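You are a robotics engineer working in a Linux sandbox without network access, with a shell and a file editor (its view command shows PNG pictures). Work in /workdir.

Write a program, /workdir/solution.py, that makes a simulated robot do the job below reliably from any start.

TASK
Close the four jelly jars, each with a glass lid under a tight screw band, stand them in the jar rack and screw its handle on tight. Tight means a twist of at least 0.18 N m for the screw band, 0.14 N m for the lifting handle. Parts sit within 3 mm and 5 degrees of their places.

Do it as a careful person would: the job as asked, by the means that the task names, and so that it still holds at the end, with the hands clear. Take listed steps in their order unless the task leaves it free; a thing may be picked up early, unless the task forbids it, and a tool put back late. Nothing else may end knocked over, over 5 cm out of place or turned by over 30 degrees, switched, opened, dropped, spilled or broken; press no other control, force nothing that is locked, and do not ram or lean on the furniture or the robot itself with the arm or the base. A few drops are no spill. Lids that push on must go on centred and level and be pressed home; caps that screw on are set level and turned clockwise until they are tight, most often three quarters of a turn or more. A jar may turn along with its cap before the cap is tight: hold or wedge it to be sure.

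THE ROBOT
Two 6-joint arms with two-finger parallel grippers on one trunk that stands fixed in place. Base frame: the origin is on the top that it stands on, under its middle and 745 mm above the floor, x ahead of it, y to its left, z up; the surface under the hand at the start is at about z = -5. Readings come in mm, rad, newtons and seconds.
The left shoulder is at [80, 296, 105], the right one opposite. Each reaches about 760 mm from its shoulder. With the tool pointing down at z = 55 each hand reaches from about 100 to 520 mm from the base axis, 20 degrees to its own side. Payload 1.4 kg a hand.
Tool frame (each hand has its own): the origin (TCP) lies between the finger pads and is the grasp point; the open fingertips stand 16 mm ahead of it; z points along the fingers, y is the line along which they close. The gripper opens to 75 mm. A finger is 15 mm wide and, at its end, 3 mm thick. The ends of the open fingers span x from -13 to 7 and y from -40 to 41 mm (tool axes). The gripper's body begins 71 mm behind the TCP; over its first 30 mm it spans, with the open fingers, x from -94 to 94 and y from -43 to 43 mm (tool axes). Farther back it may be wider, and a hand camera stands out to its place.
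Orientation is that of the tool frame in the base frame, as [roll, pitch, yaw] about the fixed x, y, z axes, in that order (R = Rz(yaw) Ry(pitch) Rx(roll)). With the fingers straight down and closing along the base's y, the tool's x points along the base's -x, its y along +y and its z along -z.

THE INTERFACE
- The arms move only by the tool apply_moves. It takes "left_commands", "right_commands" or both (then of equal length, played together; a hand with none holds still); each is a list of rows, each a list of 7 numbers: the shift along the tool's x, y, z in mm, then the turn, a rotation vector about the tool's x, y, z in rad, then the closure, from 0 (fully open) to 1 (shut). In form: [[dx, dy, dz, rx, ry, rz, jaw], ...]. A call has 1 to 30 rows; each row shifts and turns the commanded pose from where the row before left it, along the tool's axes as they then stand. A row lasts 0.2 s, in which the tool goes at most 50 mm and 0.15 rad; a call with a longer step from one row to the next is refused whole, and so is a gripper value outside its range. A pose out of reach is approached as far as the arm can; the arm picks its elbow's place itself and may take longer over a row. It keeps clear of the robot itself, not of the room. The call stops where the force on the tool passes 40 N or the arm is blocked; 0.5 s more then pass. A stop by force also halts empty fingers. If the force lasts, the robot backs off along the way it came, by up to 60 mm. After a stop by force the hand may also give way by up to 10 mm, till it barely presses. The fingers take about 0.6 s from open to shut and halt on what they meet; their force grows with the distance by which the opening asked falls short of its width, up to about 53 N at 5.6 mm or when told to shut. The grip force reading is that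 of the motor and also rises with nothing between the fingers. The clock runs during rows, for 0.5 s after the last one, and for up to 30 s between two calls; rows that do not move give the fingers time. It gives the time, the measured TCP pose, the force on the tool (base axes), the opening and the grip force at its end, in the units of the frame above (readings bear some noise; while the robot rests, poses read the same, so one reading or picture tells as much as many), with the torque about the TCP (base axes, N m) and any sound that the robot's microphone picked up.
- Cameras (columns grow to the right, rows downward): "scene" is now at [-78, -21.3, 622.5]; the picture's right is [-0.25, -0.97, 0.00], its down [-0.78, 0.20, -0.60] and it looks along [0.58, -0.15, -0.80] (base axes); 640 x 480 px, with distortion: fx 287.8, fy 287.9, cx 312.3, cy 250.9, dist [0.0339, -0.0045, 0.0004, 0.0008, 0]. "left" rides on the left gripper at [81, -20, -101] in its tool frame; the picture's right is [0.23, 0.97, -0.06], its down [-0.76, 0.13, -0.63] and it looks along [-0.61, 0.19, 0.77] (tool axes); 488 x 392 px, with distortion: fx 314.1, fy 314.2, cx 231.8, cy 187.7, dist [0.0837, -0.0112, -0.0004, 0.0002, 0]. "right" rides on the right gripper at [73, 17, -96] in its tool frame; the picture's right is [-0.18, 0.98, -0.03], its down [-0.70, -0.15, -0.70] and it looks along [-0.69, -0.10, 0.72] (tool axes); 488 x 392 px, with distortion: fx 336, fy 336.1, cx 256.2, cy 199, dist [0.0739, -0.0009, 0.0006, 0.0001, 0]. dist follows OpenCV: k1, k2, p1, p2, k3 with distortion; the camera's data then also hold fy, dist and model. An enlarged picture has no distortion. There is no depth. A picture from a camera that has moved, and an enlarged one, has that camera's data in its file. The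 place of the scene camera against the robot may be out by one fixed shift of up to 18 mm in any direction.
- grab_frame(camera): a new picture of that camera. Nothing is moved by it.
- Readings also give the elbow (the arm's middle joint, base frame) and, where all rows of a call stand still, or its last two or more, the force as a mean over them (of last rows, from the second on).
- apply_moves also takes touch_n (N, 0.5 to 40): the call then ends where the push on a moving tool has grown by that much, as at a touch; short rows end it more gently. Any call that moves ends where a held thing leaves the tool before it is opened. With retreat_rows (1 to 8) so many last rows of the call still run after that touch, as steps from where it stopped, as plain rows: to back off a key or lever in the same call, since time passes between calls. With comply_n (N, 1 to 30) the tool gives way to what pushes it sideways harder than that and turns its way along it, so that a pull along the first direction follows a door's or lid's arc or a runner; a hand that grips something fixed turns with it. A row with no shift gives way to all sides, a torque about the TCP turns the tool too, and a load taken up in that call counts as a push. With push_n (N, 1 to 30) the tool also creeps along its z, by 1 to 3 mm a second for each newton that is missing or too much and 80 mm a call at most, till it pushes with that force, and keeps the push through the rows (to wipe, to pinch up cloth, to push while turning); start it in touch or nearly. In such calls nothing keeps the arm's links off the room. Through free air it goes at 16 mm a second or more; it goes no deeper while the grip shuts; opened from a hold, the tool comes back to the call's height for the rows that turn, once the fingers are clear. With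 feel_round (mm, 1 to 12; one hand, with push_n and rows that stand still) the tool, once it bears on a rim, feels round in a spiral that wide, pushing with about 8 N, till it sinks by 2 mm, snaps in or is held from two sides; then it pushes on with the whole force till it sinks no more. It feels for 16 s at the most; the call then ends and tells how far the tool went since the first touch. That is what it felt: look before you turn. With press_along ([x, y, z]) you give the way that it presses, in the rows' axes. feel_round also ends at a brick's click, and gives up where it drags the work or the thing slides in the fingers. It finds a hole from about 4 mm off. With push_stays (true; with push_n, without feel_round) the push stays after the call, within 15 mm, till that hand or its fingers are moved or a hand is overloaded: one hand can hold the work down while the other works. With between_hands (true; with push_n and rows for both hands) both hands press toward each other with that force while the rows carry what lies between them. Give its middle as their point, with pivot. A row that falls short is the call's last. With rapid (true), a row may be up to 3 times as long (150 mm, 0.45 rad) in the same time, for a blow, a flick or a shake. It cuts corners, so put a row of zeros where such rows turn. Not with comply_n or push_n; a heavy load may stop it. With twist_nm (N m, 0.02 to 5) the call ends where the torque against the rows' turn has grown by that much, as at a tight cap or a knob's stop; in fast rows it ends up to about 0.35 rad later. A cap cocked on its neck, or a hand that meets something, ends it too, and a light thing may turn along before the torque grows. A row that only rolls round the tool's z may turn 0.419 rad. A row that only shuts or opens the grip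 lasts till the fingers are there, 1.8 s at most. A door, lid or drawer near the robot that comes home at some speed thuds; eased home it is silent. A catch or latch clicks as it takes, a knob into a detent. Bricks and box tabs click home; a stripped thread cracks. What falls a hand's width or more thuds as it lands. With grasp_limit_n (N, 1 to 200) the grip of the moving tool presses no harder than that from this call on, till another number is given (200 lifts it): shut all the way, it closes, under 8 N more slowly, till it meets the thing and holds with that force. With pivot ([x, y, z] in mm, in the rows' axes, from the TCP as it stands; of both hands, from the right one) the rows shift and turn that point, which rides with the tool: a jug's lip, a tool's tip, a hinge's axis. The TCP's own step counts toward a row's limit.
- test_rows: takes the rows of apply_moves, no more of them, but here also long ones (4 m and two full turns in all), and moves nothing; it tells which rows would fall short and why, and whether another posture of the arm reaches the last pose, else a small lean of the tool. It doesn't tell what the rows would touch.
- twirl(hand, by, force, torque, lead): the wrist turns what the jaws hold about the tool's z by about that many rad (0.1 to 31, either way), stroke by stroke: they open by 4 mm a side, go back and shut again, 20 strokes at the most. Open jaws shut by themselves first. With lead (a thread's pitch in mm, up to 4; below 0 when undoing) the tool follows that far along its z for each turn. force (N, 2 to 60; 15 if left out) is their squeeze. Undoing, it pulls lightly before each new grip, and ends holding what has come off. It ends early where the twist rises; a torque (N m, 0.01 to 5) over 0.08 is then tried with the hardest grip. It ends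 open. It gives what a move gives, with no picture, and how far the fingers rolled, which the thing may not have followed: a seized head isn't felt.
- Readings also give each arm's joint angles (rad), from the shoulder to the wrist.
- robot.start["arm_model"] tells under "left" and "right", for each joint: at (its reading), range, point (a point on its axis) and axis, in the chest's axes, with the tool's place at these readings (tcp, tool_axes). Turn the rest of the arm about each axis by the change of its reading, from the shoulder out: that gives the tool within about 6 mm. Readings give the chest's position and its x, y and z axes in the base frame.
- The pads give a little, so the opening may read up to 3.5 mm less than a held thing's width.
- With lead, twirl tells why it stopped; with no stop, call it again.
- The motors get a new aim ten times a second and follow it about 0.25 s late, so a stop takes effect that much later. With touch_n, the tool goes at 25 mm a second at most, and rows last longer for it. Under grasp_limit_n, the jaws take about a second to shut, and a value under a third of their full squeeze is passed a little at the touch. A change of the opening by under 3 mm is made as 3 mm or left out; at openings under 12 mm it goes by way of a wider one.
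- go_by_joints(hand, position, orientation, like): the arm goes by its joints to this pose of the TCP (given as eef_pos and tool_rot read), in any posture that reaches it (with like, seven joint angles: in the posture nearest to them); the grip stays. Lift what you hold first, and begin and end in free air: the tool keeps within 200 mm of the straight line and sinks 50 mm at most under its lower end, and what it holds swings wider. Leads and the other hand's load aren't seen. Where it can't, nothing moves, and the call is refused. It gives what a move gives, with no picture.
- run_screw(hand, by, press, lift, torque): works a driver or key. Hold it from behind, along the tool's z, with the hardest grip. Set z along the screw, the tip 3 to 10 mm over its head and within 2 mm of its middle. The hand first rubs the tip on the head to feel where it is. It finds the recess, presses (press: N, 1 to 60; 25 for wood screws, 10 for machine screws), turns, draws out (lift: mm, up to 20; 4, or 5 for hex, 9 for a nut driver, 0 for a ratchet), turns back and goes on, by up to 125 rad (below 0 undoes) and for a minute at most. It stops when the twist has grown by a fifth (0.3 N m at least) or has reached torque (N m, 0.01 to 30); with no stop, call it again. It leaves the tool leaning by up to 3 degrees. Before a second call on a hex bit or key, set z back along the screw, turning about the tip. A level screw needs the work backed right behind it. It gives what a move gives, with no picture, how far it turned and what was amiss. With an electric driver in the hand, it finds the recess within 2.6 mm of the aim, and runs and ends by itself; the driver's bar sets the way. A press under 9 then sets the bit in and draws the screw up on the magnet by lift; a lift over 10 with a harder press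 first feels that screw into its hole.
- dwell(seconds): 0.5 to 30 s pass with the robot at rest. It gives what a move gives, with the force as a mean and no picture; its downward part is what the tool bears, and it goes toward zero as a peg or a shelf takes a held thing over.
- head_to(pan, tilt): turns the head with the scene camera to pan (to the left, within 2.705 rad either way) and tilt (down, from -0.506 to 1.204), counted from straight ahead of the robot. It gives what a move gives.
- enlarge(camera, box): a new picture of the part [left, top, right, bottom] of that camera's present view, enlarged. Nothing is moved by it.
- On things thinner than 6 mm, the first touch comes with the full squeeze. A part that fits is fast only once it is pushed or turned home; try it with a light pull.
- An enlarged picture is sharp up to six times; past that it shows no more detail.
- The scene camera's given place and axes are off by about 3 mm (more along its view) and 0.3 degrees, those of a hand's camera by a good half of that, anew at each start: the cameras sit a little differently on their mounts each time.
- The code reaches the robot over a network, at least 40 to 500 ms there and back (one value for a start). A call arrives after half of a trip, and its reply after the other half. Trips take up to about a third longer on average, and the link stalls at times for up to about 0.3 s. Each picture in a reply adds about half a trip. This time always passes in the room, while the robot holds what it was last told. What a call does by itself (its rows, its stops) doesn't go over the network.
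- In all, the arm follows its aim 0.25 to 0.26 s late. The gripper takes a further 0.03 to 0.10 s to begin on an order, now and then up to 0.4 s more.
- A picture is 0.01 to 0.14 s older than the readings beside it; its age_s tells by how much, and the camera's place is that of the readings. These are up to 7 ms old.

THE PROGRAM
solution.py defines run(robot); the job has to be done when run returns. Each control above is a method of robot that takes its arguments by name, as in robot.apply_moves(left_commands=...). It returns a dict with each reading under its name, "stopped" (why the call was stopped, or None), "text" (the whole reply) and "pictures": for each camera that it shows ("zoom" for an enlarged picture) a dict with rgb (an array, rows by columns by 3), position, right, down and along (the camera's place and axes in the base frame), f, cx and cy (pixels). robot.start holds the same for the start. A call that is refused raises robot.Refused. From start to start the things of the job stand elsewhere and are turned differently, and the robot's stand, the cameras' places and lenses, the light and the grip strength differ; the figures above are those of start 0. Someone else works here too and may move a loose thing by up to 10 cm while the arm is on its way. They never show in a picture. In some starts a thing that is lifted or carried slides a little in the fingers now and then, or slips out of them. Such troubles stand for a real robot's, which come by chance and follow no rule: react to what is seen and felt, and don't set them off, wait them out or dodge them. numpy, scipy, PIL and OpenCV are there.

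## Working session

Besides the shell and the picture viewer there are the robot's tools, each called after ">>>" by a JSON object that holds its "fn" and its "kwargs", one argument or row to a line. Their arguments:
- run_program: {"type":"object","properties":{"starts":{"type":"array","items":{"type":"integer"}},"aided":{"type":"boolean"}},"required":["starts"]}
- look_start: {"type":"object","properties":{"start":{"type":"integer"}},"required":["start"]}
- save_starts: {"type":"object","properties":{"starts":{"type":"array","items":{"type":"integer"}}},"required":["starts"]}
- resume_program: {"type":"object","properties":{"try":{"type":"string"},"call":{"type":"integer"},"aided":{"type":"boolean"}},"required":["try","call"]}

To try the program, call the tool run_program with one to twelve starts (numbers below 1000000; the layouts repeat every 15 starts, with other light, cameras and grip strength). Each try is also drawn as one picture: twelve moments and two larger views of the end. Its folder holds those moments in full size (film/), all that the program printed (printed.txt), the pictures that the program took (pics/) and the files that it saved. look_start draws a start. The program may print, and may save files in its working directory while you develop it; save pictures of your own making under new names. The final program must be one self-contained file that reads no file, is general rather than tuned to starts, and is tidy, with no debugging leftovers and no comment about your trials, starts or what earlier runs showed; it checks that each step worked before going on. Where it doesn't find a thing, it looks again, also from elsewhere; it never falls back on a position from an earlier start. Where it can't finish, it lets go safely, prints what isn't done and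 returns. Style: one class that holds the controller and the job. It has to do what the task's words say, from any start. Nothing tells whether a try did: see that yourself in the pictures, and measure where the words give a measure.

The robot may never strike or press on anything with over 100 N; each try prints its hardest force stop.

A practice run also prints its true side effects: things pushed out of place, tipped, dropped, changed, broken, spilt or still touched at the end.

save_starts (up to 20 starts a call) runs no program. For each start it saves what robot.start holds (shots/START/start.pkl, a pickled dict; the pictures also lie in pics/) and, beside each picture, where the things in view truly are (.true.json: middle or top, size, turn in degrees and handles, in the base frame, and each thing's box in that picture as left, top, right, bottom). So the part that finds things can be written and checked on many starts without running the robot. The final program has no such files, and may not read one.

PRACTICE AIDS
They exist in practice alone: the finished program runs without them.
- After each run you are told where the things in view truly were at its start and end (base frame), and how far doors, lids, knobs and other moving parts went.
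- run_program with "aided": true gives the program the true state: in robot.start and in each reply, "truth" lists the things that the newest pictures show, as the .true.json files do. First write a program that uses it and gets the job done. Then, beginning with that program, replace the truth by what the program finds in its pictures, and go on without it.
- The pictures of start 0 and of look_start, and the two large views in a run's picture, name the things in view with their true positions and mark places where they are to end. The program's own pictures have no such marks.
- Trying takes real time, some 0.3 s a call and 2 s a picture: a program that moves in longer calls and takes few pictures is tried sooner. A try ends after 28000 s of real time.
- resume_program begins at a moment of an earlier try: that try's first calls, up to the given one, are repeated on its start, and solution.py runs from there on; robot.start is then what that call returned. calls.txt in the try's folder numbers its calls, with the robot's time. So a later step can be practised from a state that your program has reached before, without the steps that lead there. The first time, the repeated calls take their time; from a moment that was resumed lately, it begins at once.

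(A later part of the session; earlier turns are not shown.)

```bash
cd /workdir && cat dev/00_head.py dev/10_arm.py
```

```text
"""Close four jelly jars, stand them in the jar rack and screw the rack's handle on.

Lengths are in mm and angles in rad.  Poses are 4 x 4 matrices, often stacked.  The world
frame has the axes of the robot's base and z = 0 on the table.
"""
import itertools
from types import SimpleNamespace

import cv2
import numpy as np
from numpy.linalg import inv, norm
from scipy.optimize import least_squares
from scipy.spatial import cKDTree
from scipy.spatial.transform import Rotation

X, Y, Z = 0, 1, 2
DEG = np.pi / 180

# The robot.
SIDES = {"left": -1, "right": 1}
JOINT_MIN = np.array([-2.583, -1.536, 0.6, -1.536, 0.25, -2.059])
JOINT_MAX = np.array([3.019, 2.059, 2.9, 1.536, 2.9, 2.059])
PARKED = np.array([0.0, -0.55, 1.52, 0.55, np.pi / 2, 0.0])
LEVERS = np.array([400, 400, 350, 250, 200, 100])
DOWN = np.diag([-1.0, 1.0, -1.0, 1.0])
FULL_OPENING = 75.0

# The rack.
PLATE_RADIUS, PLATE_TOP = 110.0, 4.0
HOLE_PITCH = 13.2
RING_OFFSET, RING_HEIGHT = 49.5, 23.5
POST_TOP = 131.0

# Radius and height of each kind of thing.
SIZES = {"jar": (28.0, 82.0), "lid": (21.5, 15.0), "band": (26.0, 21.0), "handle": (31.0, 42.0),
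         "rack": (PLATE_RADIUS, PLATE_TOP + RING_HEIGHT)}
FINGER_SECTIONS = [((-2, 8), (-0.5, 4), 17), ((-70, 11), (-0.5, 27), -60)]
OPEN, LIDDED, BANDED, THREADED, TIGHT, RACKED = range(6)
COVERS = ("lid", "band")
JAR_HEIGHTS = (82.0, 91.0, 100.0, 97.5, 94.0, 94.0)
JAR_SHOULDER, BAR_HEIGHT = 68.0, 33.4
HEAD_PANS = (0.0, -0.65, 0.65)
COUNTS = {"jar": 4, "lid": 4, "band": 4, "handle": 1}
CLUTTER_HEIGHT = 270.0
GRIPS = {"jar": (48, 0), "lid": (10, 10), "band": (11, 8), "handle": (BAR_HEIGHT, 9)}
WIDTHS = {"jar": (54.5, 50.4), "lid": (41.2,), "band": (50.4,), "handle": (59, 16)}
SEATS = {"jar": (PLATE_TOP, RING_HEIGHT, 9.0), "lid": (76.0, 6.0, 1.4), "band": (79.0, 12.0, 5.0),
         "handle": (123.7, 6.0, 3.0)}
CARRY_TILTS = np.arange(-10, 66, 5) * DEG
GOOD_FIT, FAIR_FIT = 0.55, 0.38
MOST_STEPS, MOST_SETBACKS = 110, 6
LIFT = 18.0
SQUEEZE = 40
ROLL = 1.9
BAND_PITCH, HANDLE_PITCH = 3.6, 1.25
BAND_TWIST, HANDLE_TWIST = 0.25, 0.21
HOLD_HEIGHT = 27.0
CELL = 10.0
CELLS = np.moveaxis(np.mgrid[-100:1000:CELL, -1100:1100:CELL, 0:1][..., 0], 0, -1)


def shift(x=0.0, y=0.0, z=0.0):
    """Translations; the arguments broadcast."""
    x, y, z = np.broadcast_arrays(x, y, z)
    pose = np.tile(np.eye(4), x.shape + (1, 1))
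    pose[..., X, 3], pose[..., Y, 3], pose[..., Z, 3] = x, y, z
    return pose


def shift_to(points):
    return shift(*np.moveaxis(np.asarray(points, float), -1, 0))


def turn(axis, angle):
    """Rotations about a coordinate axis."""
    pose = np.tile(np.eye(4), np.shape(angle) + (1, 1))
    a, b = (axis + 1) % 3, (axis + 2) % 3
    pose[..., a, a] = pose[..., b, b] = np.cos(angle)
    pose[..., b, a], pose[..., a, b] = np.sin(angle), -np.sin(angle)
    return pose


def pose_of(rotation, position):
    pose = shift_to(position)
    pose[..., :3, :3] = rotation.as_matrix()
    return pose


def small_move(change):
    """The pose for a shift and a rotation vector."""
    return pose_of(Rotation.from_rotvec(change[..., 3:]), change[..., :3])


def rotation_vector(pose):
    return Rotation.from_matrix(pose[..., :3, :3]).as_rotvec()


def origin(pose):
    return pose[..., :3, 3]


def moved(pose, points):
    """Points (n x 3) given in each of the poses, in the poses' parent frame."""
    return np.asarray(points, float) @ np.swapaxes(pose[..., :3, :3], -1, -2) + origin(pose)[..., None, :]


def round_angles(count):
    return np.arange(count) * 2 * np.pi / count


def circle(radius, height=0.0, count=48):
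    angles = round_angles(count)
    return np.stack([radius * np.cos(angles), radius * np.sin(angles), np.full(count, height)], -1)


def apart(first, second):
    """Distances between points as seen from above."""
    return norm(np.asarray(first)[..., :2] - np.asarray(second)[..., :2], axis=-1)


def levelled(pose, height):
    """The upright pose at that height with the place and heading of a pose."""
    return shift(*origin(pose)[:2], height) @ turn(Z, np.arctan2(-pose[X, Y], pose[Y, Y]))


def rims(*sizes):
    """Points on circles round the z axis, each given by radius and height."""
    return np.vstack([circle(radius, height, 72) for radius, height in sizes])


HEADINGS = turn(Z, round_angles(24))
SEARCH = np.vstack([circle(radius, count=count) for radius, count in ((0, 1), (1.8, 6), (0, 1), (3.6, 10))])
BALL = np.concatenate([np.roll(circle(1.0, count=12), k, axis=1) for k in range(3)])

# The ways each kind of thing may rest on the table, the usual one first.
RESTS = {"jar": [shift(), shift(z=28) @ turn(Y, -90 * DEG) @ shift(z=-41)], "lid": [shift()], "band": [shift()],
         "handle": [shift(z=8.7) @ turn(Y, -99 * DEG) @ shift(z=-BAR_HEIGHT), shift()]}

# The colour by which each kind is first picked out, and the least share of it.
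HUES = {"jar": ("red", 0.15), "lid": ("pale", 0.6), "band": ("gold", 0.15), "handle": ("red", 0.7)}

# For measuring: convex bodies whose outlines show as edges, each with the mix of log colours that falls
# across its outline (None: any change of colour).
REDNESS, GOLDNESS = (1.0, -1.0, 0.0), (0.8, 0.0, -0.8)
EDGES = {
    "jar": [(rims((23.9, 0.3), (27.65, 3.9), (27.65, 58), (20.25, 81)), None), (rims((17.5, 67.7)), REDNESS),
            (rims((18.2, 82.1)), None)],
    "lid": [(rims((21.15, 6.1), (21.15, 13), (19.7, 15)), None), (rims((21.15, 8.6), (21.15, 13), (19.7, 15)), None)],
    "band": [(rims((25.5, 0), (25.25, 18.7), (23.9, 21)), GOLDNESS), (rims((16.1, 21.2)), None)],
    "handle": [(moved(shift(z=BAR_HEIGHT) @ turn(X, np.pi / 2), rims((7, -29.4), (8.5, -26.5), (8.5, 26.5), (7, 29.4))), REDNESS),
               (rims((11.8, 1.2), (11.8, 14.3), (4.7, 24)), None)],
}


class JarJob:
    """Controls both arms and the cameras, and does the job.  A step that fails raises RuntimeError."""

    def __init__(self, robot):
        self.robot = robot
        self.reading = robot.start
        self.random = np.random.default_rng(0)
        self.lenses = {name: self.lens(picture) for name, picture in robot.start["pictures"].items()}
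        self.arms = [self.new_arm(name) for name in SIDES]
        self.scene_lift = 0.0
        self.table_colours = {}
        self.on_table = self.searchable = np.zeros(CELLS.shape[:2], bool)
        self.things = [self.new_thing(kind) for kind, count in COUNTS.items() for _ in range(count)]
        self.rack = None
        self.focus = self.things[0]
        self.clutter = np.zeros((0, 4))

    def new_arm(self, name):
        command = self.read_pose(name)
        foot, mount = shift(60.0, -300.0 * SIDES[name], 105.0), inv(command) @ self.lenses[name].given
        return SimpleNamespace(
            name=name, side=SIDES[name], command=command, opening=FULL_OPENING, width=FULL_OPENING,
            offsets=np.zeros(6), given_foot=foot, foot=foot, given_mount=mount, mount=mount, calibrated=False,
            load=None, load_pose=None, refused=[])

    @staticmethod
    def new_thing(kind):
        radius, height = SIZES[kind]
        return SimpleNamespace(kind=kind, radius=radius, height=height, pose=None, lost=True, stage=OPEN,
                               failures=0, moves=0)

    @staticmethod
    def set_stage(thing, stage):
        thing.stage = stage
        if thing.kind == "jar":
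            thing.height = JAR_HEIGHTS[stage]

    def other(self, arm):
        return self.arms[arm is self.arms[0]]

    def nearest_arm(self, pose):
        return min(self.arms, key=lambda arm: apart(origin(pose), self.base(arm)))

    # ---------------------------------------------------------------- kinematics

    @staticmethod
    def base(arm):
        return origin(arm.foot)

    def links(self, arm, joints):
        """World poses of upper arm, forearm, wrist and tool at these joint angles."""
        q, side = np.moveaxis(joints, -1, 0), arm.side
        upper = arm.foot @ turn(Z, side * q[0]) @ shift(20) @ turn(Y, q[1])
        fore = upper @ shift(z=264) @ turn(Y, q[2])
        wrist = fore @ shift(-60, 0, 245) @ turn(Y, q[3]) @ shift(z=73.7)
        tool = wrist @ turn(X, side * (q[4] - np.pi / 2)) @ turn(Z, side * q[5]) @ shift(44, 0, 166.6)
        return upper, fore, wrist, tool

    def angles(self, arm, poses):
        """Joint angles for world poses of the tool, without regard to their limits."""
        poses = inv(arm.foot) @ poses
        wrist = origin(poses @ shift(-44, 0, -166.6))
        heading = np.arctan2(wrist[..., Y], wrist[..., X])
        local = turn(Z, -heading) @ poses
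        pitch = (np.arctan2(local[..., X, Z], local[..., Z, Z]) + 1) % (2 * np.pi) - 1
        lean = np.arcsin(np.clip(-local[..., Y, Z], -1, 1))
        roll = np.arctan2(local[..., Y, X], local[..., Y, Y])
        out = np.hypot(wrist[..., X], wrist[..., Y]) - 20 - 73.7 * np.sin(pitch)
        up = wrist[..., Z] - 73.7 * np.cos(pitch)
        upper, fore, crank = 264.0, np.hypot(60, 245), np.arctan2(60, 245)
        bend = np.arccos(np.clip((out ** 2 + up ** 2 - upper ** 2 - fore ** 2) / (2 * upper * fore), -1, 1))
        shoulder = np.arctan2(out, up) - np.arctan2(fore * np.sin(bend), upper + fore * np.cos(bend))
        return np.stack([arm.side * heading, shoulder, bend + crank, pitch - shoulder - bend - crank,
                         np.pi / 2 + arm.side * lean, arm.side * roll], -1)

    def solve(self, arm, poses):
        """True joint angles for world poses of the tool; NaN where they are out of reach."""
        joints = self.angles(arm, poses)
        return np.where(self.joint_room(arm, joints)[..., None] > 0.015, joints, np.nan)

    @staticmethod
    def joint_room(arm, joints):
        motors = joints - arm.offsets
        return np.minimum(motors - JOINT_MIN, JOINT_MAX - motors).min(-1)

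    def read_pose(self, name):
        rotation = Rotation.from_euler("xyz", self.reading[name + "_tool_rot"])
        return pose_of(rotation, self.reading[name + "_eef_pos"])

    def joints(self, arm, read_pose=None):
        """True joint angles, now or where the motors read that pose."""
        read_pose = self.read_pose(arm.name) if read_pose is None else read_pose
        return self.angles(arm, arm.foot @ inv(arm.given_foot) @ read_pose) + arm.offsets

    def tool(self, arm, read_pose=None):
        """True world pose of the tool, now or where the motors read that pose."""
        return self.links(arm, self.joints(arm, read_pose))[-1]

    # ---------------------------------------------------------------- moving

    def send(self, arm, steps, **options):
        """One call of apply_moves; returns whether a rising twist ended it."""
        rows = [[*map(float, step), float(1 - arm.opening / FULL_OPENING)] for step in steps]
        self.reading = self.robot.apply_moves(**{arm.name + "_commands": rows}, **options)
        arm.width = self.reading[arm.name + "_grip_width"]
        stopped = self.reading["stopped"]
        if "would meet" in self.reading["text"]:
            arm.refused.append(self.joints(arm))
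            raise RuntimeError(f"the {arm.name} arm came too near the robot")
        if stopped:
            self.accept_pose(arm)
            if "torque grew" not in stopped and "feel_round" not in options:
                raise RuntimeError(f"the {arm.name} arm was held up: {stopped}")
        return bool(stopped)

    def play(self, arm, joints, **options):
        """Drive through rows of true joint angles; returns whether a rising twist ended it."""
        commands = arm.given_foot @ inv(arm.foot) @ self.links(arm, joints - arm.offsets)[-1]
        for first in range(0, len(commands), 30):
            part = commands[first:first + 30]
            steps = inv(np.concatenate([[arm.command], part[:-1]])) @ part
            arm.command = part[-1]
            if self.send(arm, np.hstack([origin(steps), rotation_vector(steps)]), **options):
                return True
        return False

    def accept_pose(self, arm):
        """Count further moves from where the tool has got to."""
        arm.command = self.read_pose(arm.name)

    def timed(self, arm, path, speed):
        """Rows along a finely sampled path of joint angles, eased at both ends; speed 1 is the limit."""
        poses = self.links(arm, path)[-1]
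        steps = inv(poses[:-1]) @ poses[1:]
        effort = np.maximum(norm(origin(steps), axis=1) / 50, norm(rotation_vector(steps), axis=1) / 0.15)
        clock = np.concatenate([[0], np.cumsum(effort / speed + 1e-6)])
        ticks = np.linspace(0, clock[-1], int(clock[-1]) + 2)
        ticks = np.sort([*ticks[1:], 0.3 * ticks[1], ticks[-1] - 0.3 * ticks[1]])
        return np.stack([np.interp(ticks, clock, column) for column in path.T], -1)

    def follow(self, arm, legs, speed):
        self.play(arm, np.concatenate([self.timed(arm, leg, speed) for leg in legs]))

    def straight(self, arm, goal, speed=0.4):
        """Move the tool along a straight line."""
        poses = self.links(arm, np.linspace(self.joints(arm, arm.command), self.angles(arm, goal), 21))[-1]
        poses[:, :3, 3] = np.linspace(origin(poses[0]), origin(goal), 21)
        path = self.angles(arm, poses)
        if self.joint_room(arm, path).min() < -0.04 or np.abs(np.diff(path, axis=0)).max() > 0.4:
            raise RuntimeError(f"a straight move is out of the {arm.name} arm's reach")
        self.follow(arm, [path], speed)

    def settle(self, arm, goal, within=0.6):
        """Move to a pose and take out what the soft joints fall short, unless the tool bears on something."""
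        self.straight(arm, goal)
        for _ in range(6):
            tool = self.tool(arm)
            there = (norm((origin(tool) - origin(goal)) * (1, 1, 0.5)) < within
                     and norm(rotation_vector(inv(goal) @ tool)) < 1.5 * within * DEG)
            if there or norm(self.reading[arm.name + "_contact_force"]) > 14:
                break
            self.accept_pose(arm)
            self.straight(arm, goal)

    def set_fingers(self, arm, opening, force=200):
        arm.opening = min(opening, FULL_OPENING)
        self.send(arm, np.zeros((2, 6)), grasp_limit_n=force)

    def park(self, arm):
        if np.abs(self.joints(arm) - PARKED).max() > 0.2:
            self.travel(arm, PARKED)
```

```bash
cd /workdir && cat dev/20_plan.py dev/30_cam.py
```

```text
    # ---------------------------------------------------------------- keeping clear

    @staticmethod
    def hand_spheres(arm, width):
        """Rows of x, y, z and radius that fill the hand, in the tool frame; the fingers come first."""
        finger = [(3, 2, 12, 4), (2, 4, 0, 6), (-11, 4, -2, 5), (1, 6, -15, 7), (-23, 6, -16, 7), (0, 9, -32, 9),
                  (-18, 9, -32, 9), (-36, 9, -32, 9), (-3, 11, -56, 12), (-30, 11, -56, 12), (-54, 11, -56, 12)]
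        spheres = [(x, side * (width / 2 + y), z, r) for x, y, z, r in finger for side in (-1, 1)]
        spheres += [(x, y, -88, 22) for x in (-75, -44, -13) for y in (-23, 23)]
        spheres += [(-44, 0, -130, 38), (-44, 0, -167, 42)]
        camera = origin(arm.mount) + (8, 0, -11)
        return np.array(spheres + [(*camera, 20), (20, camera[Y] / 2, -115, 13), (50, camera[Y], -115, 13)])

    @staticmethod
    def thing_spheres(thing):
        """Rows of x, y, z and radius that fill a thing, in its own frame."""
        if thing.kind == "handle":
            return np.array([(0, 0, 10, 14), (0, -22, 34, 9), (0, 0, 34, 9), (0, 22, 34, 9)], float)
        size = min(thing.height / 2, 13)
        rings = [circle(thing.radius - size + 1, z, 6) for z in {size, thing.height / 2, thing.height - size}]
        return np.insert(np.concatenate(rings), 3, size, axis=1)

    def spheres(self, arm, joints, width=None, load=None):
        """World centres and radii of spheres that fill load, hand and arm, and how many may graze the table."""
        upper, fore, wrist, tool = self.links(arm, joints)
        hand = self.hand_spheres(arm, arm.width if width is None else width)
        thing, held = load or (arm.load, arm.load_pose)
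        grazing = 16
        if thing:
            carried = self.thing_spheres(thing)
            hand = np.vstack([np.column_stack([moved(held, carried[:, :3]), carried[:, 3]]), hand])
            grazing += len(carried)
        parts = [(tool, hand), (wrist, np.array([(-42, 0, 0, 38), (-25, 0, -40, 42), (0, 0, -74, 45)])),
                 (fore, np.array([(-60, 0, z, 42) for z in (40, 95, 145, 195)])),
                 (upper, np.array([(0, 0, 205, 42), (0, 0, 264, 52)]))]
        centres = np.concatenate([moved(frame, rows[:, :3]) for frame, rows in parts], -2)
        return centres, np.concatenate([rows[:, 3] for _, rows in parts]), grazing

    def fixtures(self):
        """Upright cylinders, as rows of x, y, radius and top, round the head's pole and the arms' feet."""
        middle = (self.base(self.arms[0]) + self.base(self.arms[1]))[:2] / 2 - (60, 0)
        rows = [(*(middle - (22, 0)), 34, 250), (*middle, 58, 48)]
        for arm in self.arms:
            x, y, _ = self.base(arm)
            rows += [(x + 5, y, 55, 160)] + [(x + dx, y + dy, 26, 22) for dx in (-24, 9) for dy in (-88, -52, 52, 88)]
        return rows

    def obstacles(self, ignore=()):
        """Upright cylinders, as rows of x, y, radius and top, round everything on the table."""
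        rows = self.fixtures()
        for thing in self.known():
            if not any(thing is other for other in ignore):
                x, y, z = self.middle(thing)
                standing = abs(thing.pose[Z, Z]) > 0.9
                radius = thing.radius if standing else np.hypot(thing.radius, thing.height / 2)
                rows.append((x, y, radius, z + thing.height / 2 if standing else 2 * z))
        x, y, _ = origin(self.rack)
        rows += [(x, y, PLATE_RADIUS, PLATE_TOP + RING_HEIGHT), (x, y, 7, POST_TOP)]
        return np.vstack([rows, self.clutter])

    def clearance(self, arm, joints, ignore=(), width=None, load=None, others_joints=PARKED, grazing=True):
        """Least distance from load, hand and arm to anything else, for each row of joint angles."""
        centres, radii, low = self.spheres(arm, joints, width, load)
        cylinders = self.obstacles(ignore)
        aside = np.hypot(centres[..., None, X] - cylinders[:, 0], centres[..., None, Y] - cylinders[:, 1])
        aside, above = aside - cylinders[:, 2], centres[..., None, Z] - cylinders[:, 3]
        gaps = np.where((aside > 0) & (above > 0), np.hypot(aside, above), np.maximum(aside, above))
        unseen = max((thing.height + 5 for thing in self.missing() if not arm.load), default=0)
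        gaps = np.minimum(gaps.min(-1), centres[..., Z] - unseen + 25 * grazing * (np.arange(len(radii)) < low))
        other_centres, other_radii, _ = self.spheres(self.other(arm), others_joints)
        distances, nearest = cKDTree(other_centres).query(centres, k=6)
        return (np.minimum(gaps, (distances - other_radii[nearest]).min(-1)) - radii).min(-1)

    def strain(self, arm, poses, costs=0.0, **scene):
        """Add to the costs of candidates how awkward each is; its poses lie along the last axis of the stack.
        Those that are impossible, or among many far from the best, get inf."""
        joints = self.solve(arm, poses).reshape(-1, poses.shape[-3], 6)
        wrist = ((joints[..., 4] - np.pi / 2) ** 2 + 0.25 * joints[..., 5] ** 2).mean(-1)
        cramped = (np.maximum(0.14 - self.joint_room(arm, joints).min(-1), 0) / 0.05) ** 2
        for refused in arm.refused:
            cramped += np.maximum(200 - norm((joints - refused) * LEVERS, axis=-1).min(-1), 0) / 6
        least = np.broadcast_to(costs, poses.shape[:-3]).ravel() + wrist + cramped
        order = np.argsort(least)[:np.isfinite(least).sum()]
        totals = np.full(len(least), np.inf)
        for batch in np.split(order, range(400, len(order), 400)):
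            if not len(batch) or least[batch[0]] > totals.min():
                break
            gap = self.clearance(arm, joints[batch], **scene).min(-1)
            totals[batch] = least[batch] + np.where(gap > 1, (np.maximum(22 - gap, 0) / 6) ** 2, np.inf)
        return totals.reshape(poses.shape[:-3])

    def waypoints(self, arm, joints):
        """Joint angles of poses above and behind a pose, to pass through on the way to or from it."""
        pose = self.links(arm, joints)[-1]
        plane = shift_to(origin(pose)) @ turn(Z, arm.side * joints[0])
        up, back, pitch = np.array(list(itertools.product((0, 30, 60, 100, 150, 220), (0, 60, 150),
                                                          (0, 0.2, 0.4, 0.7)))).T
        found = self.solve(arm, plane @ shift(-back, 0, up) @ turn(Y, -pitch) @ inv(plane) @ pose)[1:]
        return np.vstack([joints, found[np.isfinite(found[:, 0])]])

    def travel(self, arm, goal, margin=25.0):
        """Go to joint angles or a pose by a short way that keeps clear of everything."""
        goal = self.solve(arm, goal) if goal.ndim == 2 else goal
        if np.isnan(goal).any():
            raise RuntimeError(f"a pose is out of the {arm.name} arm's reach")
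        self.accept_pose(arm)
        start = self.joints(arm)
        scene = dict(others_joints=self.joints(self.other(arm)), grazing=False)
        ends = np.array([start, goal])
        end_gaps, end_points = self.clearance(arm, ends, **scene), origin(self.links(arm, ends)[-1])

        def crowding(first, last):
            path = np.linspace(first, last, int(norm((last - first) * LEVERS) / 20) + 2)
            gaps = self.clearance(arm, path, **scene)
            from_ends = norm(origin(self.links(arm, path)[-1])[:, None] - end_points, axis=-1)
            escape = np.minimum(0.4 * from_ends, np.maximum(-end_gaps, 0))
            wanted = np.minimum(margin, (end_gaps + escape + 0.2 * from_ends).min(-1))
            if (gaps < np.minimum(wanted - 3, wanted / 2)).any():
                return np.inf
            return 4 * np.maximum(wanted - gaps, 0).max() ** 2

        def tipping(joints):
            if not arm.load:
                return np.zeros(len(joints))
            return 3000 * (1 - (self.links(arm, joints)[-1] @ arm.load_pose)[:, Z, Z]) * (arm.load.kind == "jar")

        outs, ins = self.waypoints(arm, start), self.waypoints(arm, goal)
        lengths = ((norm((outs - start) * LEVERS, axis=1) + tipping(outs))[:, None]
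                   + norm((outs[:, None] - ins) * LEVERS, axis=2) * 0.9
                   + norm((ins - goal) * LEVERS, axis=1) + tipping(ins))
        out_costs, in_costs, best, corners = {}, {}, np.inf, None
        for i, j in zip(*np.unravel_index(np.argsort(lengths, axis=None), lengths.shape)):
            if lengths[i, j] >= best:
                break
            if i not in out_costs:
                out_costs[i] = crowding(start, outs[i])
            if j not in in_costs:
                in_costs[j] = crowding(ins[j], goal)
            cost = lengths[i, j] + out_costs[i] + in_costs[j]
            if cost < best and (cost := cost + crowding(outs[i], ins[j])) < best:
                best, corners = cost, [start] + [outs[i]] * int(i > 0) + [ins[j]] * int(j > 0) + [goal]
        if corners is None:
            raise RuntimeError(f"there is no free way for the {arm.name} arm")
        self.follow(arm, [np.linspace(a, b, 41) for a, b in zip(corners, corners[1:])], 0.7 if arm.load else 0.88)

    # ---------------------------------------------------------------- cameras

    @staticmethod
    def lens(picture):
        """A picture with its camera's data; the camera's pose is as the robot gives it."""
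        axes = Rotation.from_matrix(np.transpose([picture["right"], picture["down"], picture["along"]]))
        given = pose_of(axes, picture["position"])
        return SimpleNamespace(
            rgb=picture["rgb"], size=np.array(picture["rgb"].shape[1::-1]), given=given, pose=given,
            focal=np.array([picture["f"], picture.get("fy", picture["f"])]),
            centre=np.array([picture["cx"], picture["cy"]]),
            distortion=np.array(picture.get("dist", np.zeros(5)), float))

    @staticmethod
    def project(view, points):
        local = (points - origin(view.pose)) @ view.pose[:3, :3]
        x, y = np.moveaxis(local[..., :2] / np.maximum(local[..., 2:], 1), -1, 0)
        k1, k2, p1, p2, _ = view.distortion
        r2 = np.minimum(x * x + y * y, 2.5)
        scale = 1 + k1 * r2 + k2 * r2 * r2 + np.clip(2 * (p1 * y + p2 * x), -0.1, 0.1)
        return view.centre + view.focal * np.stack([x * scale + p2 * r2, y * scale + p1 * r2], -1)

    @staticmethod
    def unproject(view, pixels, height):
        """Where the rays through pixels meet the level plane at that height."""
        flat = ((np.asarray(pixels, float) - view.centre) / view.focal).reshape(-1, 1, 2)
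        flat = cv2.undistortPoints(flat, np.eye(3), view.distortion)[:, 0]
        rays = np.insert(flat, 2, 1, axis=1) @ view.pose[:3, :3].T
        return origin(view.pose) + rays * (height - view.pose[Z, 3]) / np.minimum(rays[:, 2:], -1e-3)

    @staticmethod
    def sample(image, pixels):
        pixels = np.clip(pixels, -9, 9999).astype(np.float32)
        return cv2.remap(image, pixels, None, cv2.INTER_LINEAR, borderMode=cv2.BORDER_REPLICATE)

    def place_camera(self, view, arm):
        """Set a view's true world pose from the one given for it, and note what the robot hides in it."""
        if arm:
            view.pose = self.tool(arm, view.given @ inv(arm.given_mount)) @ arm.mount
        else:
            view.pose = shift(z=self.scene_lift) @ view.given
        view.arm = arm
        view.visible = self.unhidden(view)
        return view

    def look(self, arm=None, point=None, radius=None):
        """A picture from a hand's camera or else the head's, enlarged to a ball round a point if one is given."""
        name = arm.name if arm else "scene"
        whole = self.lenses[name]
        if arm:
            whole.given = self.read_pose(name) @ arm.given_mount
        if point is not None:
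            pixels = self.project(self.place_camera(whole, arm), point + radius * BALL)
            half = np.clip((np.ptp(pixels, axis=0) / whole.size).max(), 1 / 6, 1) * whole.size / 2
            middle = np.clip((pixels.min(0) + pixels.max(0)) / 2, half, whole.size - half)
            if half[0] < 0.46 * whole.size[0]:
                box = [int(value) for value in (*(middle - half), *(middle + half))]
                return self.place_camera(self.lens(self.robot.enlarge(camera=name, box=box)["pictures"]["zoom"]), arm)
        view = self.lens(self.robot.grab_frame(camera=name)["pictures"][name])
        whole.given = view.given
        return self.place_camera(view, arm)

    def turn_head(self, pan):
        self.reading = self.robot.head_to(pan=float(pan), tilt=0.95)
        return self.look()

    @staticmethod
    def log_colours(view, blur=0.7):
        return np.log(cv2.GaussianBlur(view.rgb.astype(np.float32), (0, 0), blur) + 8)

    # ---------------------------------------------------------------- the rack as a calibration target

    def plate_holes(self, view, centre):
        """Places of round dark spots, on the level plane through a point near the rack."""
        steps = np.arange(-170, 170, 0.5)
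        plane = np.dstack([*np.meshgrid(steps, steps), np.zeros((len(steps),) * 2)]) + centre
        image = np.log(self.sample(view.rgb.mean(2, dtype=np.float32), self.project(view, plane)) + 8)
        ticks = np.arange(-11, 12) * 0.5
        hole = np.clip(np.hypot(*np.meshgrid(ticks, ticks)) - 2.5, 0, 1).astype(np.float32)
        match = np.pad(cv2.matchTemplate(image, hole, cv2.TM_CCOEFF_NORMED), 11)
        depth = np.pad(cv2.matchTemplate(image, hole, cv2.TM_CCOEFF), 11) / (hole.var() * hole.size)
        i, j = np.nonzero((match == cv2.dilate(match, np.ones((11, 11)))) & (match > 0.72) & (depth > 0.2))
        fine = [self.peak_offset(match[i, j - 1], match[i, j], match[i, j + 1]),
                self.peak_offset(match[i - 1, j], match[i, j], match[i + 1, j])]
        return plane[i, j, :2] + 0.5 * np.transpose(fine)

    @staticmethod
    def peak_offset(before, peak, after):
        return 0.5 * (before - after) / np.minimum(before + after - 2 * peak, -1e-6)

    @staticmethod
    def lattice(spots):
        """The largest set of spots on one square grid, and their whole-number places on it."""
        tree = cKDTree(spots)
        pairs = tree.query_pairs(1.2 * HOLE_PITCH, output_type="ndarray")
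        best = (spots[:0], spots[:0])
        if len(pairs) < 12:
            return best
        sides = spots[pairs[:, 0]] - spots[pairs[:, 1]]
        angle = np.angle(np.exp(4j * np.arctan2(sides[:, Y], sides[:, X])).sum()) / 4
        padded = np.insert(spots, 2, 1, axis=1)
        for seed in np.argsort(-tree.query_ball_point(spots, 2.3 * HOLE_PITCH, return_length=True))[:4]:
            grid = (spots - spots[seed]) @ turn(Z, angle)[:2, :2] / np.median(norm(sides, axis=1))
            for reach in (2.3, 3.5, 5, 7, 10, 15, 15):
                good = (np.abs(grid - grid.round()).max(1) < (0.25 if reach < 10 else 0.12))
                good &= norm(grid, axis=1) < reach
                if good.sum() < 5:
                    break
                warp = cv2.findHomography(spots[good], grid[good].round())[0] if good.sum() > 14 else None
                if warp is None:
                    grid = padded @ np.linalg.lstsq(padded[good], grid[good].round(), rcond=None)[0]
                else:
                    grid = cv2.perspectiveTransform(spots[None], warp)[0]
            if good.sum() > len(best[0]):
                best = (spots[good], grid[good].round())
        return best

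    def see_rack(self, view, guess, close=False):
        """World pose of the middle of the rack's plate, turned as near the guess as may be, or None.
        If the guess is likely to be close, a few holes that agree with it will do."""
        spots, grid = self.lattice(self.plate_holes(view, origin(guess)))
        warp = cv2.findHomography(grid, spots)[0] if len(spots) >= (12 if close else 25) else None
        if warp is None:
            return None
        greenness = self.log_colours(view) @ np.float32([-0.6, 1, -0.4])
        middles = np.array(list(itertools.product(range(-8, 9), repeat=2)))
        rims = []
        for radius in (PLATE_RADIUS - 4, PLATE_RADIUS + 5):
            rim = cv2.perspectiveTransform(circle(radius / HOLE_PITCH, count=60)[:, :2] + middles[:, None], warp)
            rims.append(self.sample(greenness, self.project(view, np.insert(rim, 2, guess[Z, 3], axis=2))))
        squares = ((grid - middles[:, None]) ** 2).sum(-1)
        scores = np.clip((rims[1] - rims[0]) / 0.1, 0, 1).sum(1) - 3 * ((squares > 53) | (squares < 1)).sum(1)
        expected = moved(inv(guess), np.insert(spots, 2, guess[Z, 3], axis=1))
        agreement = np.abs(np.sqrt(squares) * HOLE_PITCH - norm(expected, axis=1)).max(1) < 0.45 * HOLE_PITCH
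        scores += 12 * (close & agreement)
        second, first = np.argsort(scores)[-2:]
        if scores[first] < max(8, scores[second] + 3):
            return None
        holes = np.insert((grid - middles[first]) * HOLE_PITCH, 2, 0, axis=1)
        rays = moved(inv(view.pose), np.insert(spots, 2, guess[Z, 3], axis=1))
        rays = rays[:, :2] / rays[:, 2:]
        _, rotation, position = cv2.solvePnP(holes, rays, np.eye(3), None, flags=cv2.SOLVEPNP_IPPE)
        for _ in range(2):
            misses = norm(cv2.projectPoints(holes, rotation, position, np.eye(3), None)[0][:, 0] - rays, axis=1)
            good = misses <= 2.5 * np.median(misses)
            rotation, position = cv2.solvePnPRefineLM(holes[good], rays[good], np.eye(3), None, rotation, position)
        poses = view.pose @ pose_of(Rotation.from_rotvec(rotation.ravel()), position.ravel()) @ turn(Z, round_angles(4))
        pose = poses[np.argmax(poses[:, :3, X] @ guess[:3, X])]
        return pose if pose[Z, Z] > 0.95 else None

    def viewpoints(self, arm, point, distances, gap):
        """Joint angles from which a hand's camera sees a point ahead of its fingers, and how good each is."""
        count = 30000
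        slope, spin = self.random.uniform(0, 1.05, count), self.random.uniform(-np.pi, np.pi, (2, count))
        distance, gaze_angle = self.random.uniform(*distances, count), self.random.uniform(22, 36, count) * DEG
        gaze = shift_to(point) @ turn(Z, spin[0]) @ turn(Y, slope) @ DOWN @ turn(Z, spin[1]) @ shift(z=-distance)
        poses = gaze @ inv(shift_to(origin(arm.mount)) @ turn(Y, -gaze_angle))
        joints = self.solve(arm, poses)
        fit = (self.joint_room(arm, joints) > 0.08) & (np.abs(joints[:, 4] - np.pi / 2) < 0.55)
        chosen = np.flatnonzero(fit & (poses[:, Z, Z] < -0.6))[:500]
        gaps = self.clearance(arm, joints[chosen], grazing=False)
        chosen = chosen[gaps > np.clip(gaps.max(initial=0) - 10, 20, gap)]
        return joints[chosen], np.cos(slope[chosen]) * distances[0] / distance[chosen]

    def calibrate(self, arm):
        """Find an arm's joint offsets, its base and its camera's mount from views of the rack."""
        tried, sightings, plausible = [], [], True
        while plausible and len(sightings) < 7 and len(tried) < 14:
            joints, merit = self.viewpoints(arm, origin(self.rack), (220, 520), 30 if sightings else 60)
            if not len(joints):
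                break
            if tried:
                merit = merit * norm((joints[:, None] - tried) * (1, 1, 1, 1, 2, 1), axis=2).min(1)
            tried.append(joints[np.argmax(merit)])
            self.travel(arm, tried[-1], margin=35 if sightings else 60)
            view = self.look(arm, origin(self.rack), 125 if sightings else 175)
            seen = self.see_rack(view, self.rack)
            if seen is not None:
                self.colours(view)
                sightings.append((view.given @ inv(arm.given_mount), inv(view.pose) @ seen))
                misses = self.fit_arm(arm, sightings)
                plausible = misses.max() < 30 and apart(self.base(arm), origin(arm.given_foot)) < 45
                if len(sightings) > 3 and misses.max() > 8:
                    del sightings[np.argmax(misses)]
                    self.fit_arm(arm, sightings)
        if not plausible:
            arm.offsets, arm.foot, arm.mount = np.zeros(6), arm.given_foot, arm.given_mount
        self.park(arm)
        arm.calibrated = not self.follow_rack() and plausible and len(sightings) > 3
        if not arm.calibrated:
            raise RuntimeError(f"the {arm.name} camera doesn't find the rack in its place")

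    def fit_arm(self, arm, sightings):
        """Fit an arm's errors to sightings of the rack; returns how badly each agrees."""
        read_poses, racks = map(np.array, zip(*sightings))
        spreads = np.concatenate([np.array([0.5, 0.8, 0.8, 4, 4, 4]) * DEG, [15, 15, 12], [DEG, DEG, 0],
                                  [1.5] * 3, [0.2 * DEG] * 3])

        def misses(values):
            errors = values * spreads
            arm.offsets = errors[:6]
            arm.foot, arm.mount = arm.given_foot @ small_move(errors[6:12]), arm.given_mount @ small_move(errors[12:])
            miss = inv(self.rack) @ self.tool(arm, read_poses) @ arm.mount @ racks
            return np.hstack([origin(miss) / 0.5, rotation_vector(miss) / (0.1 * DEG)])

        fitted = least_squares(lambda values: np.append(misses(values), values), np.zeros(len(spreads)),
                               loss="soft_l1", f_scale=3)
        return norm(misses(fitted.x), axis=1)
```

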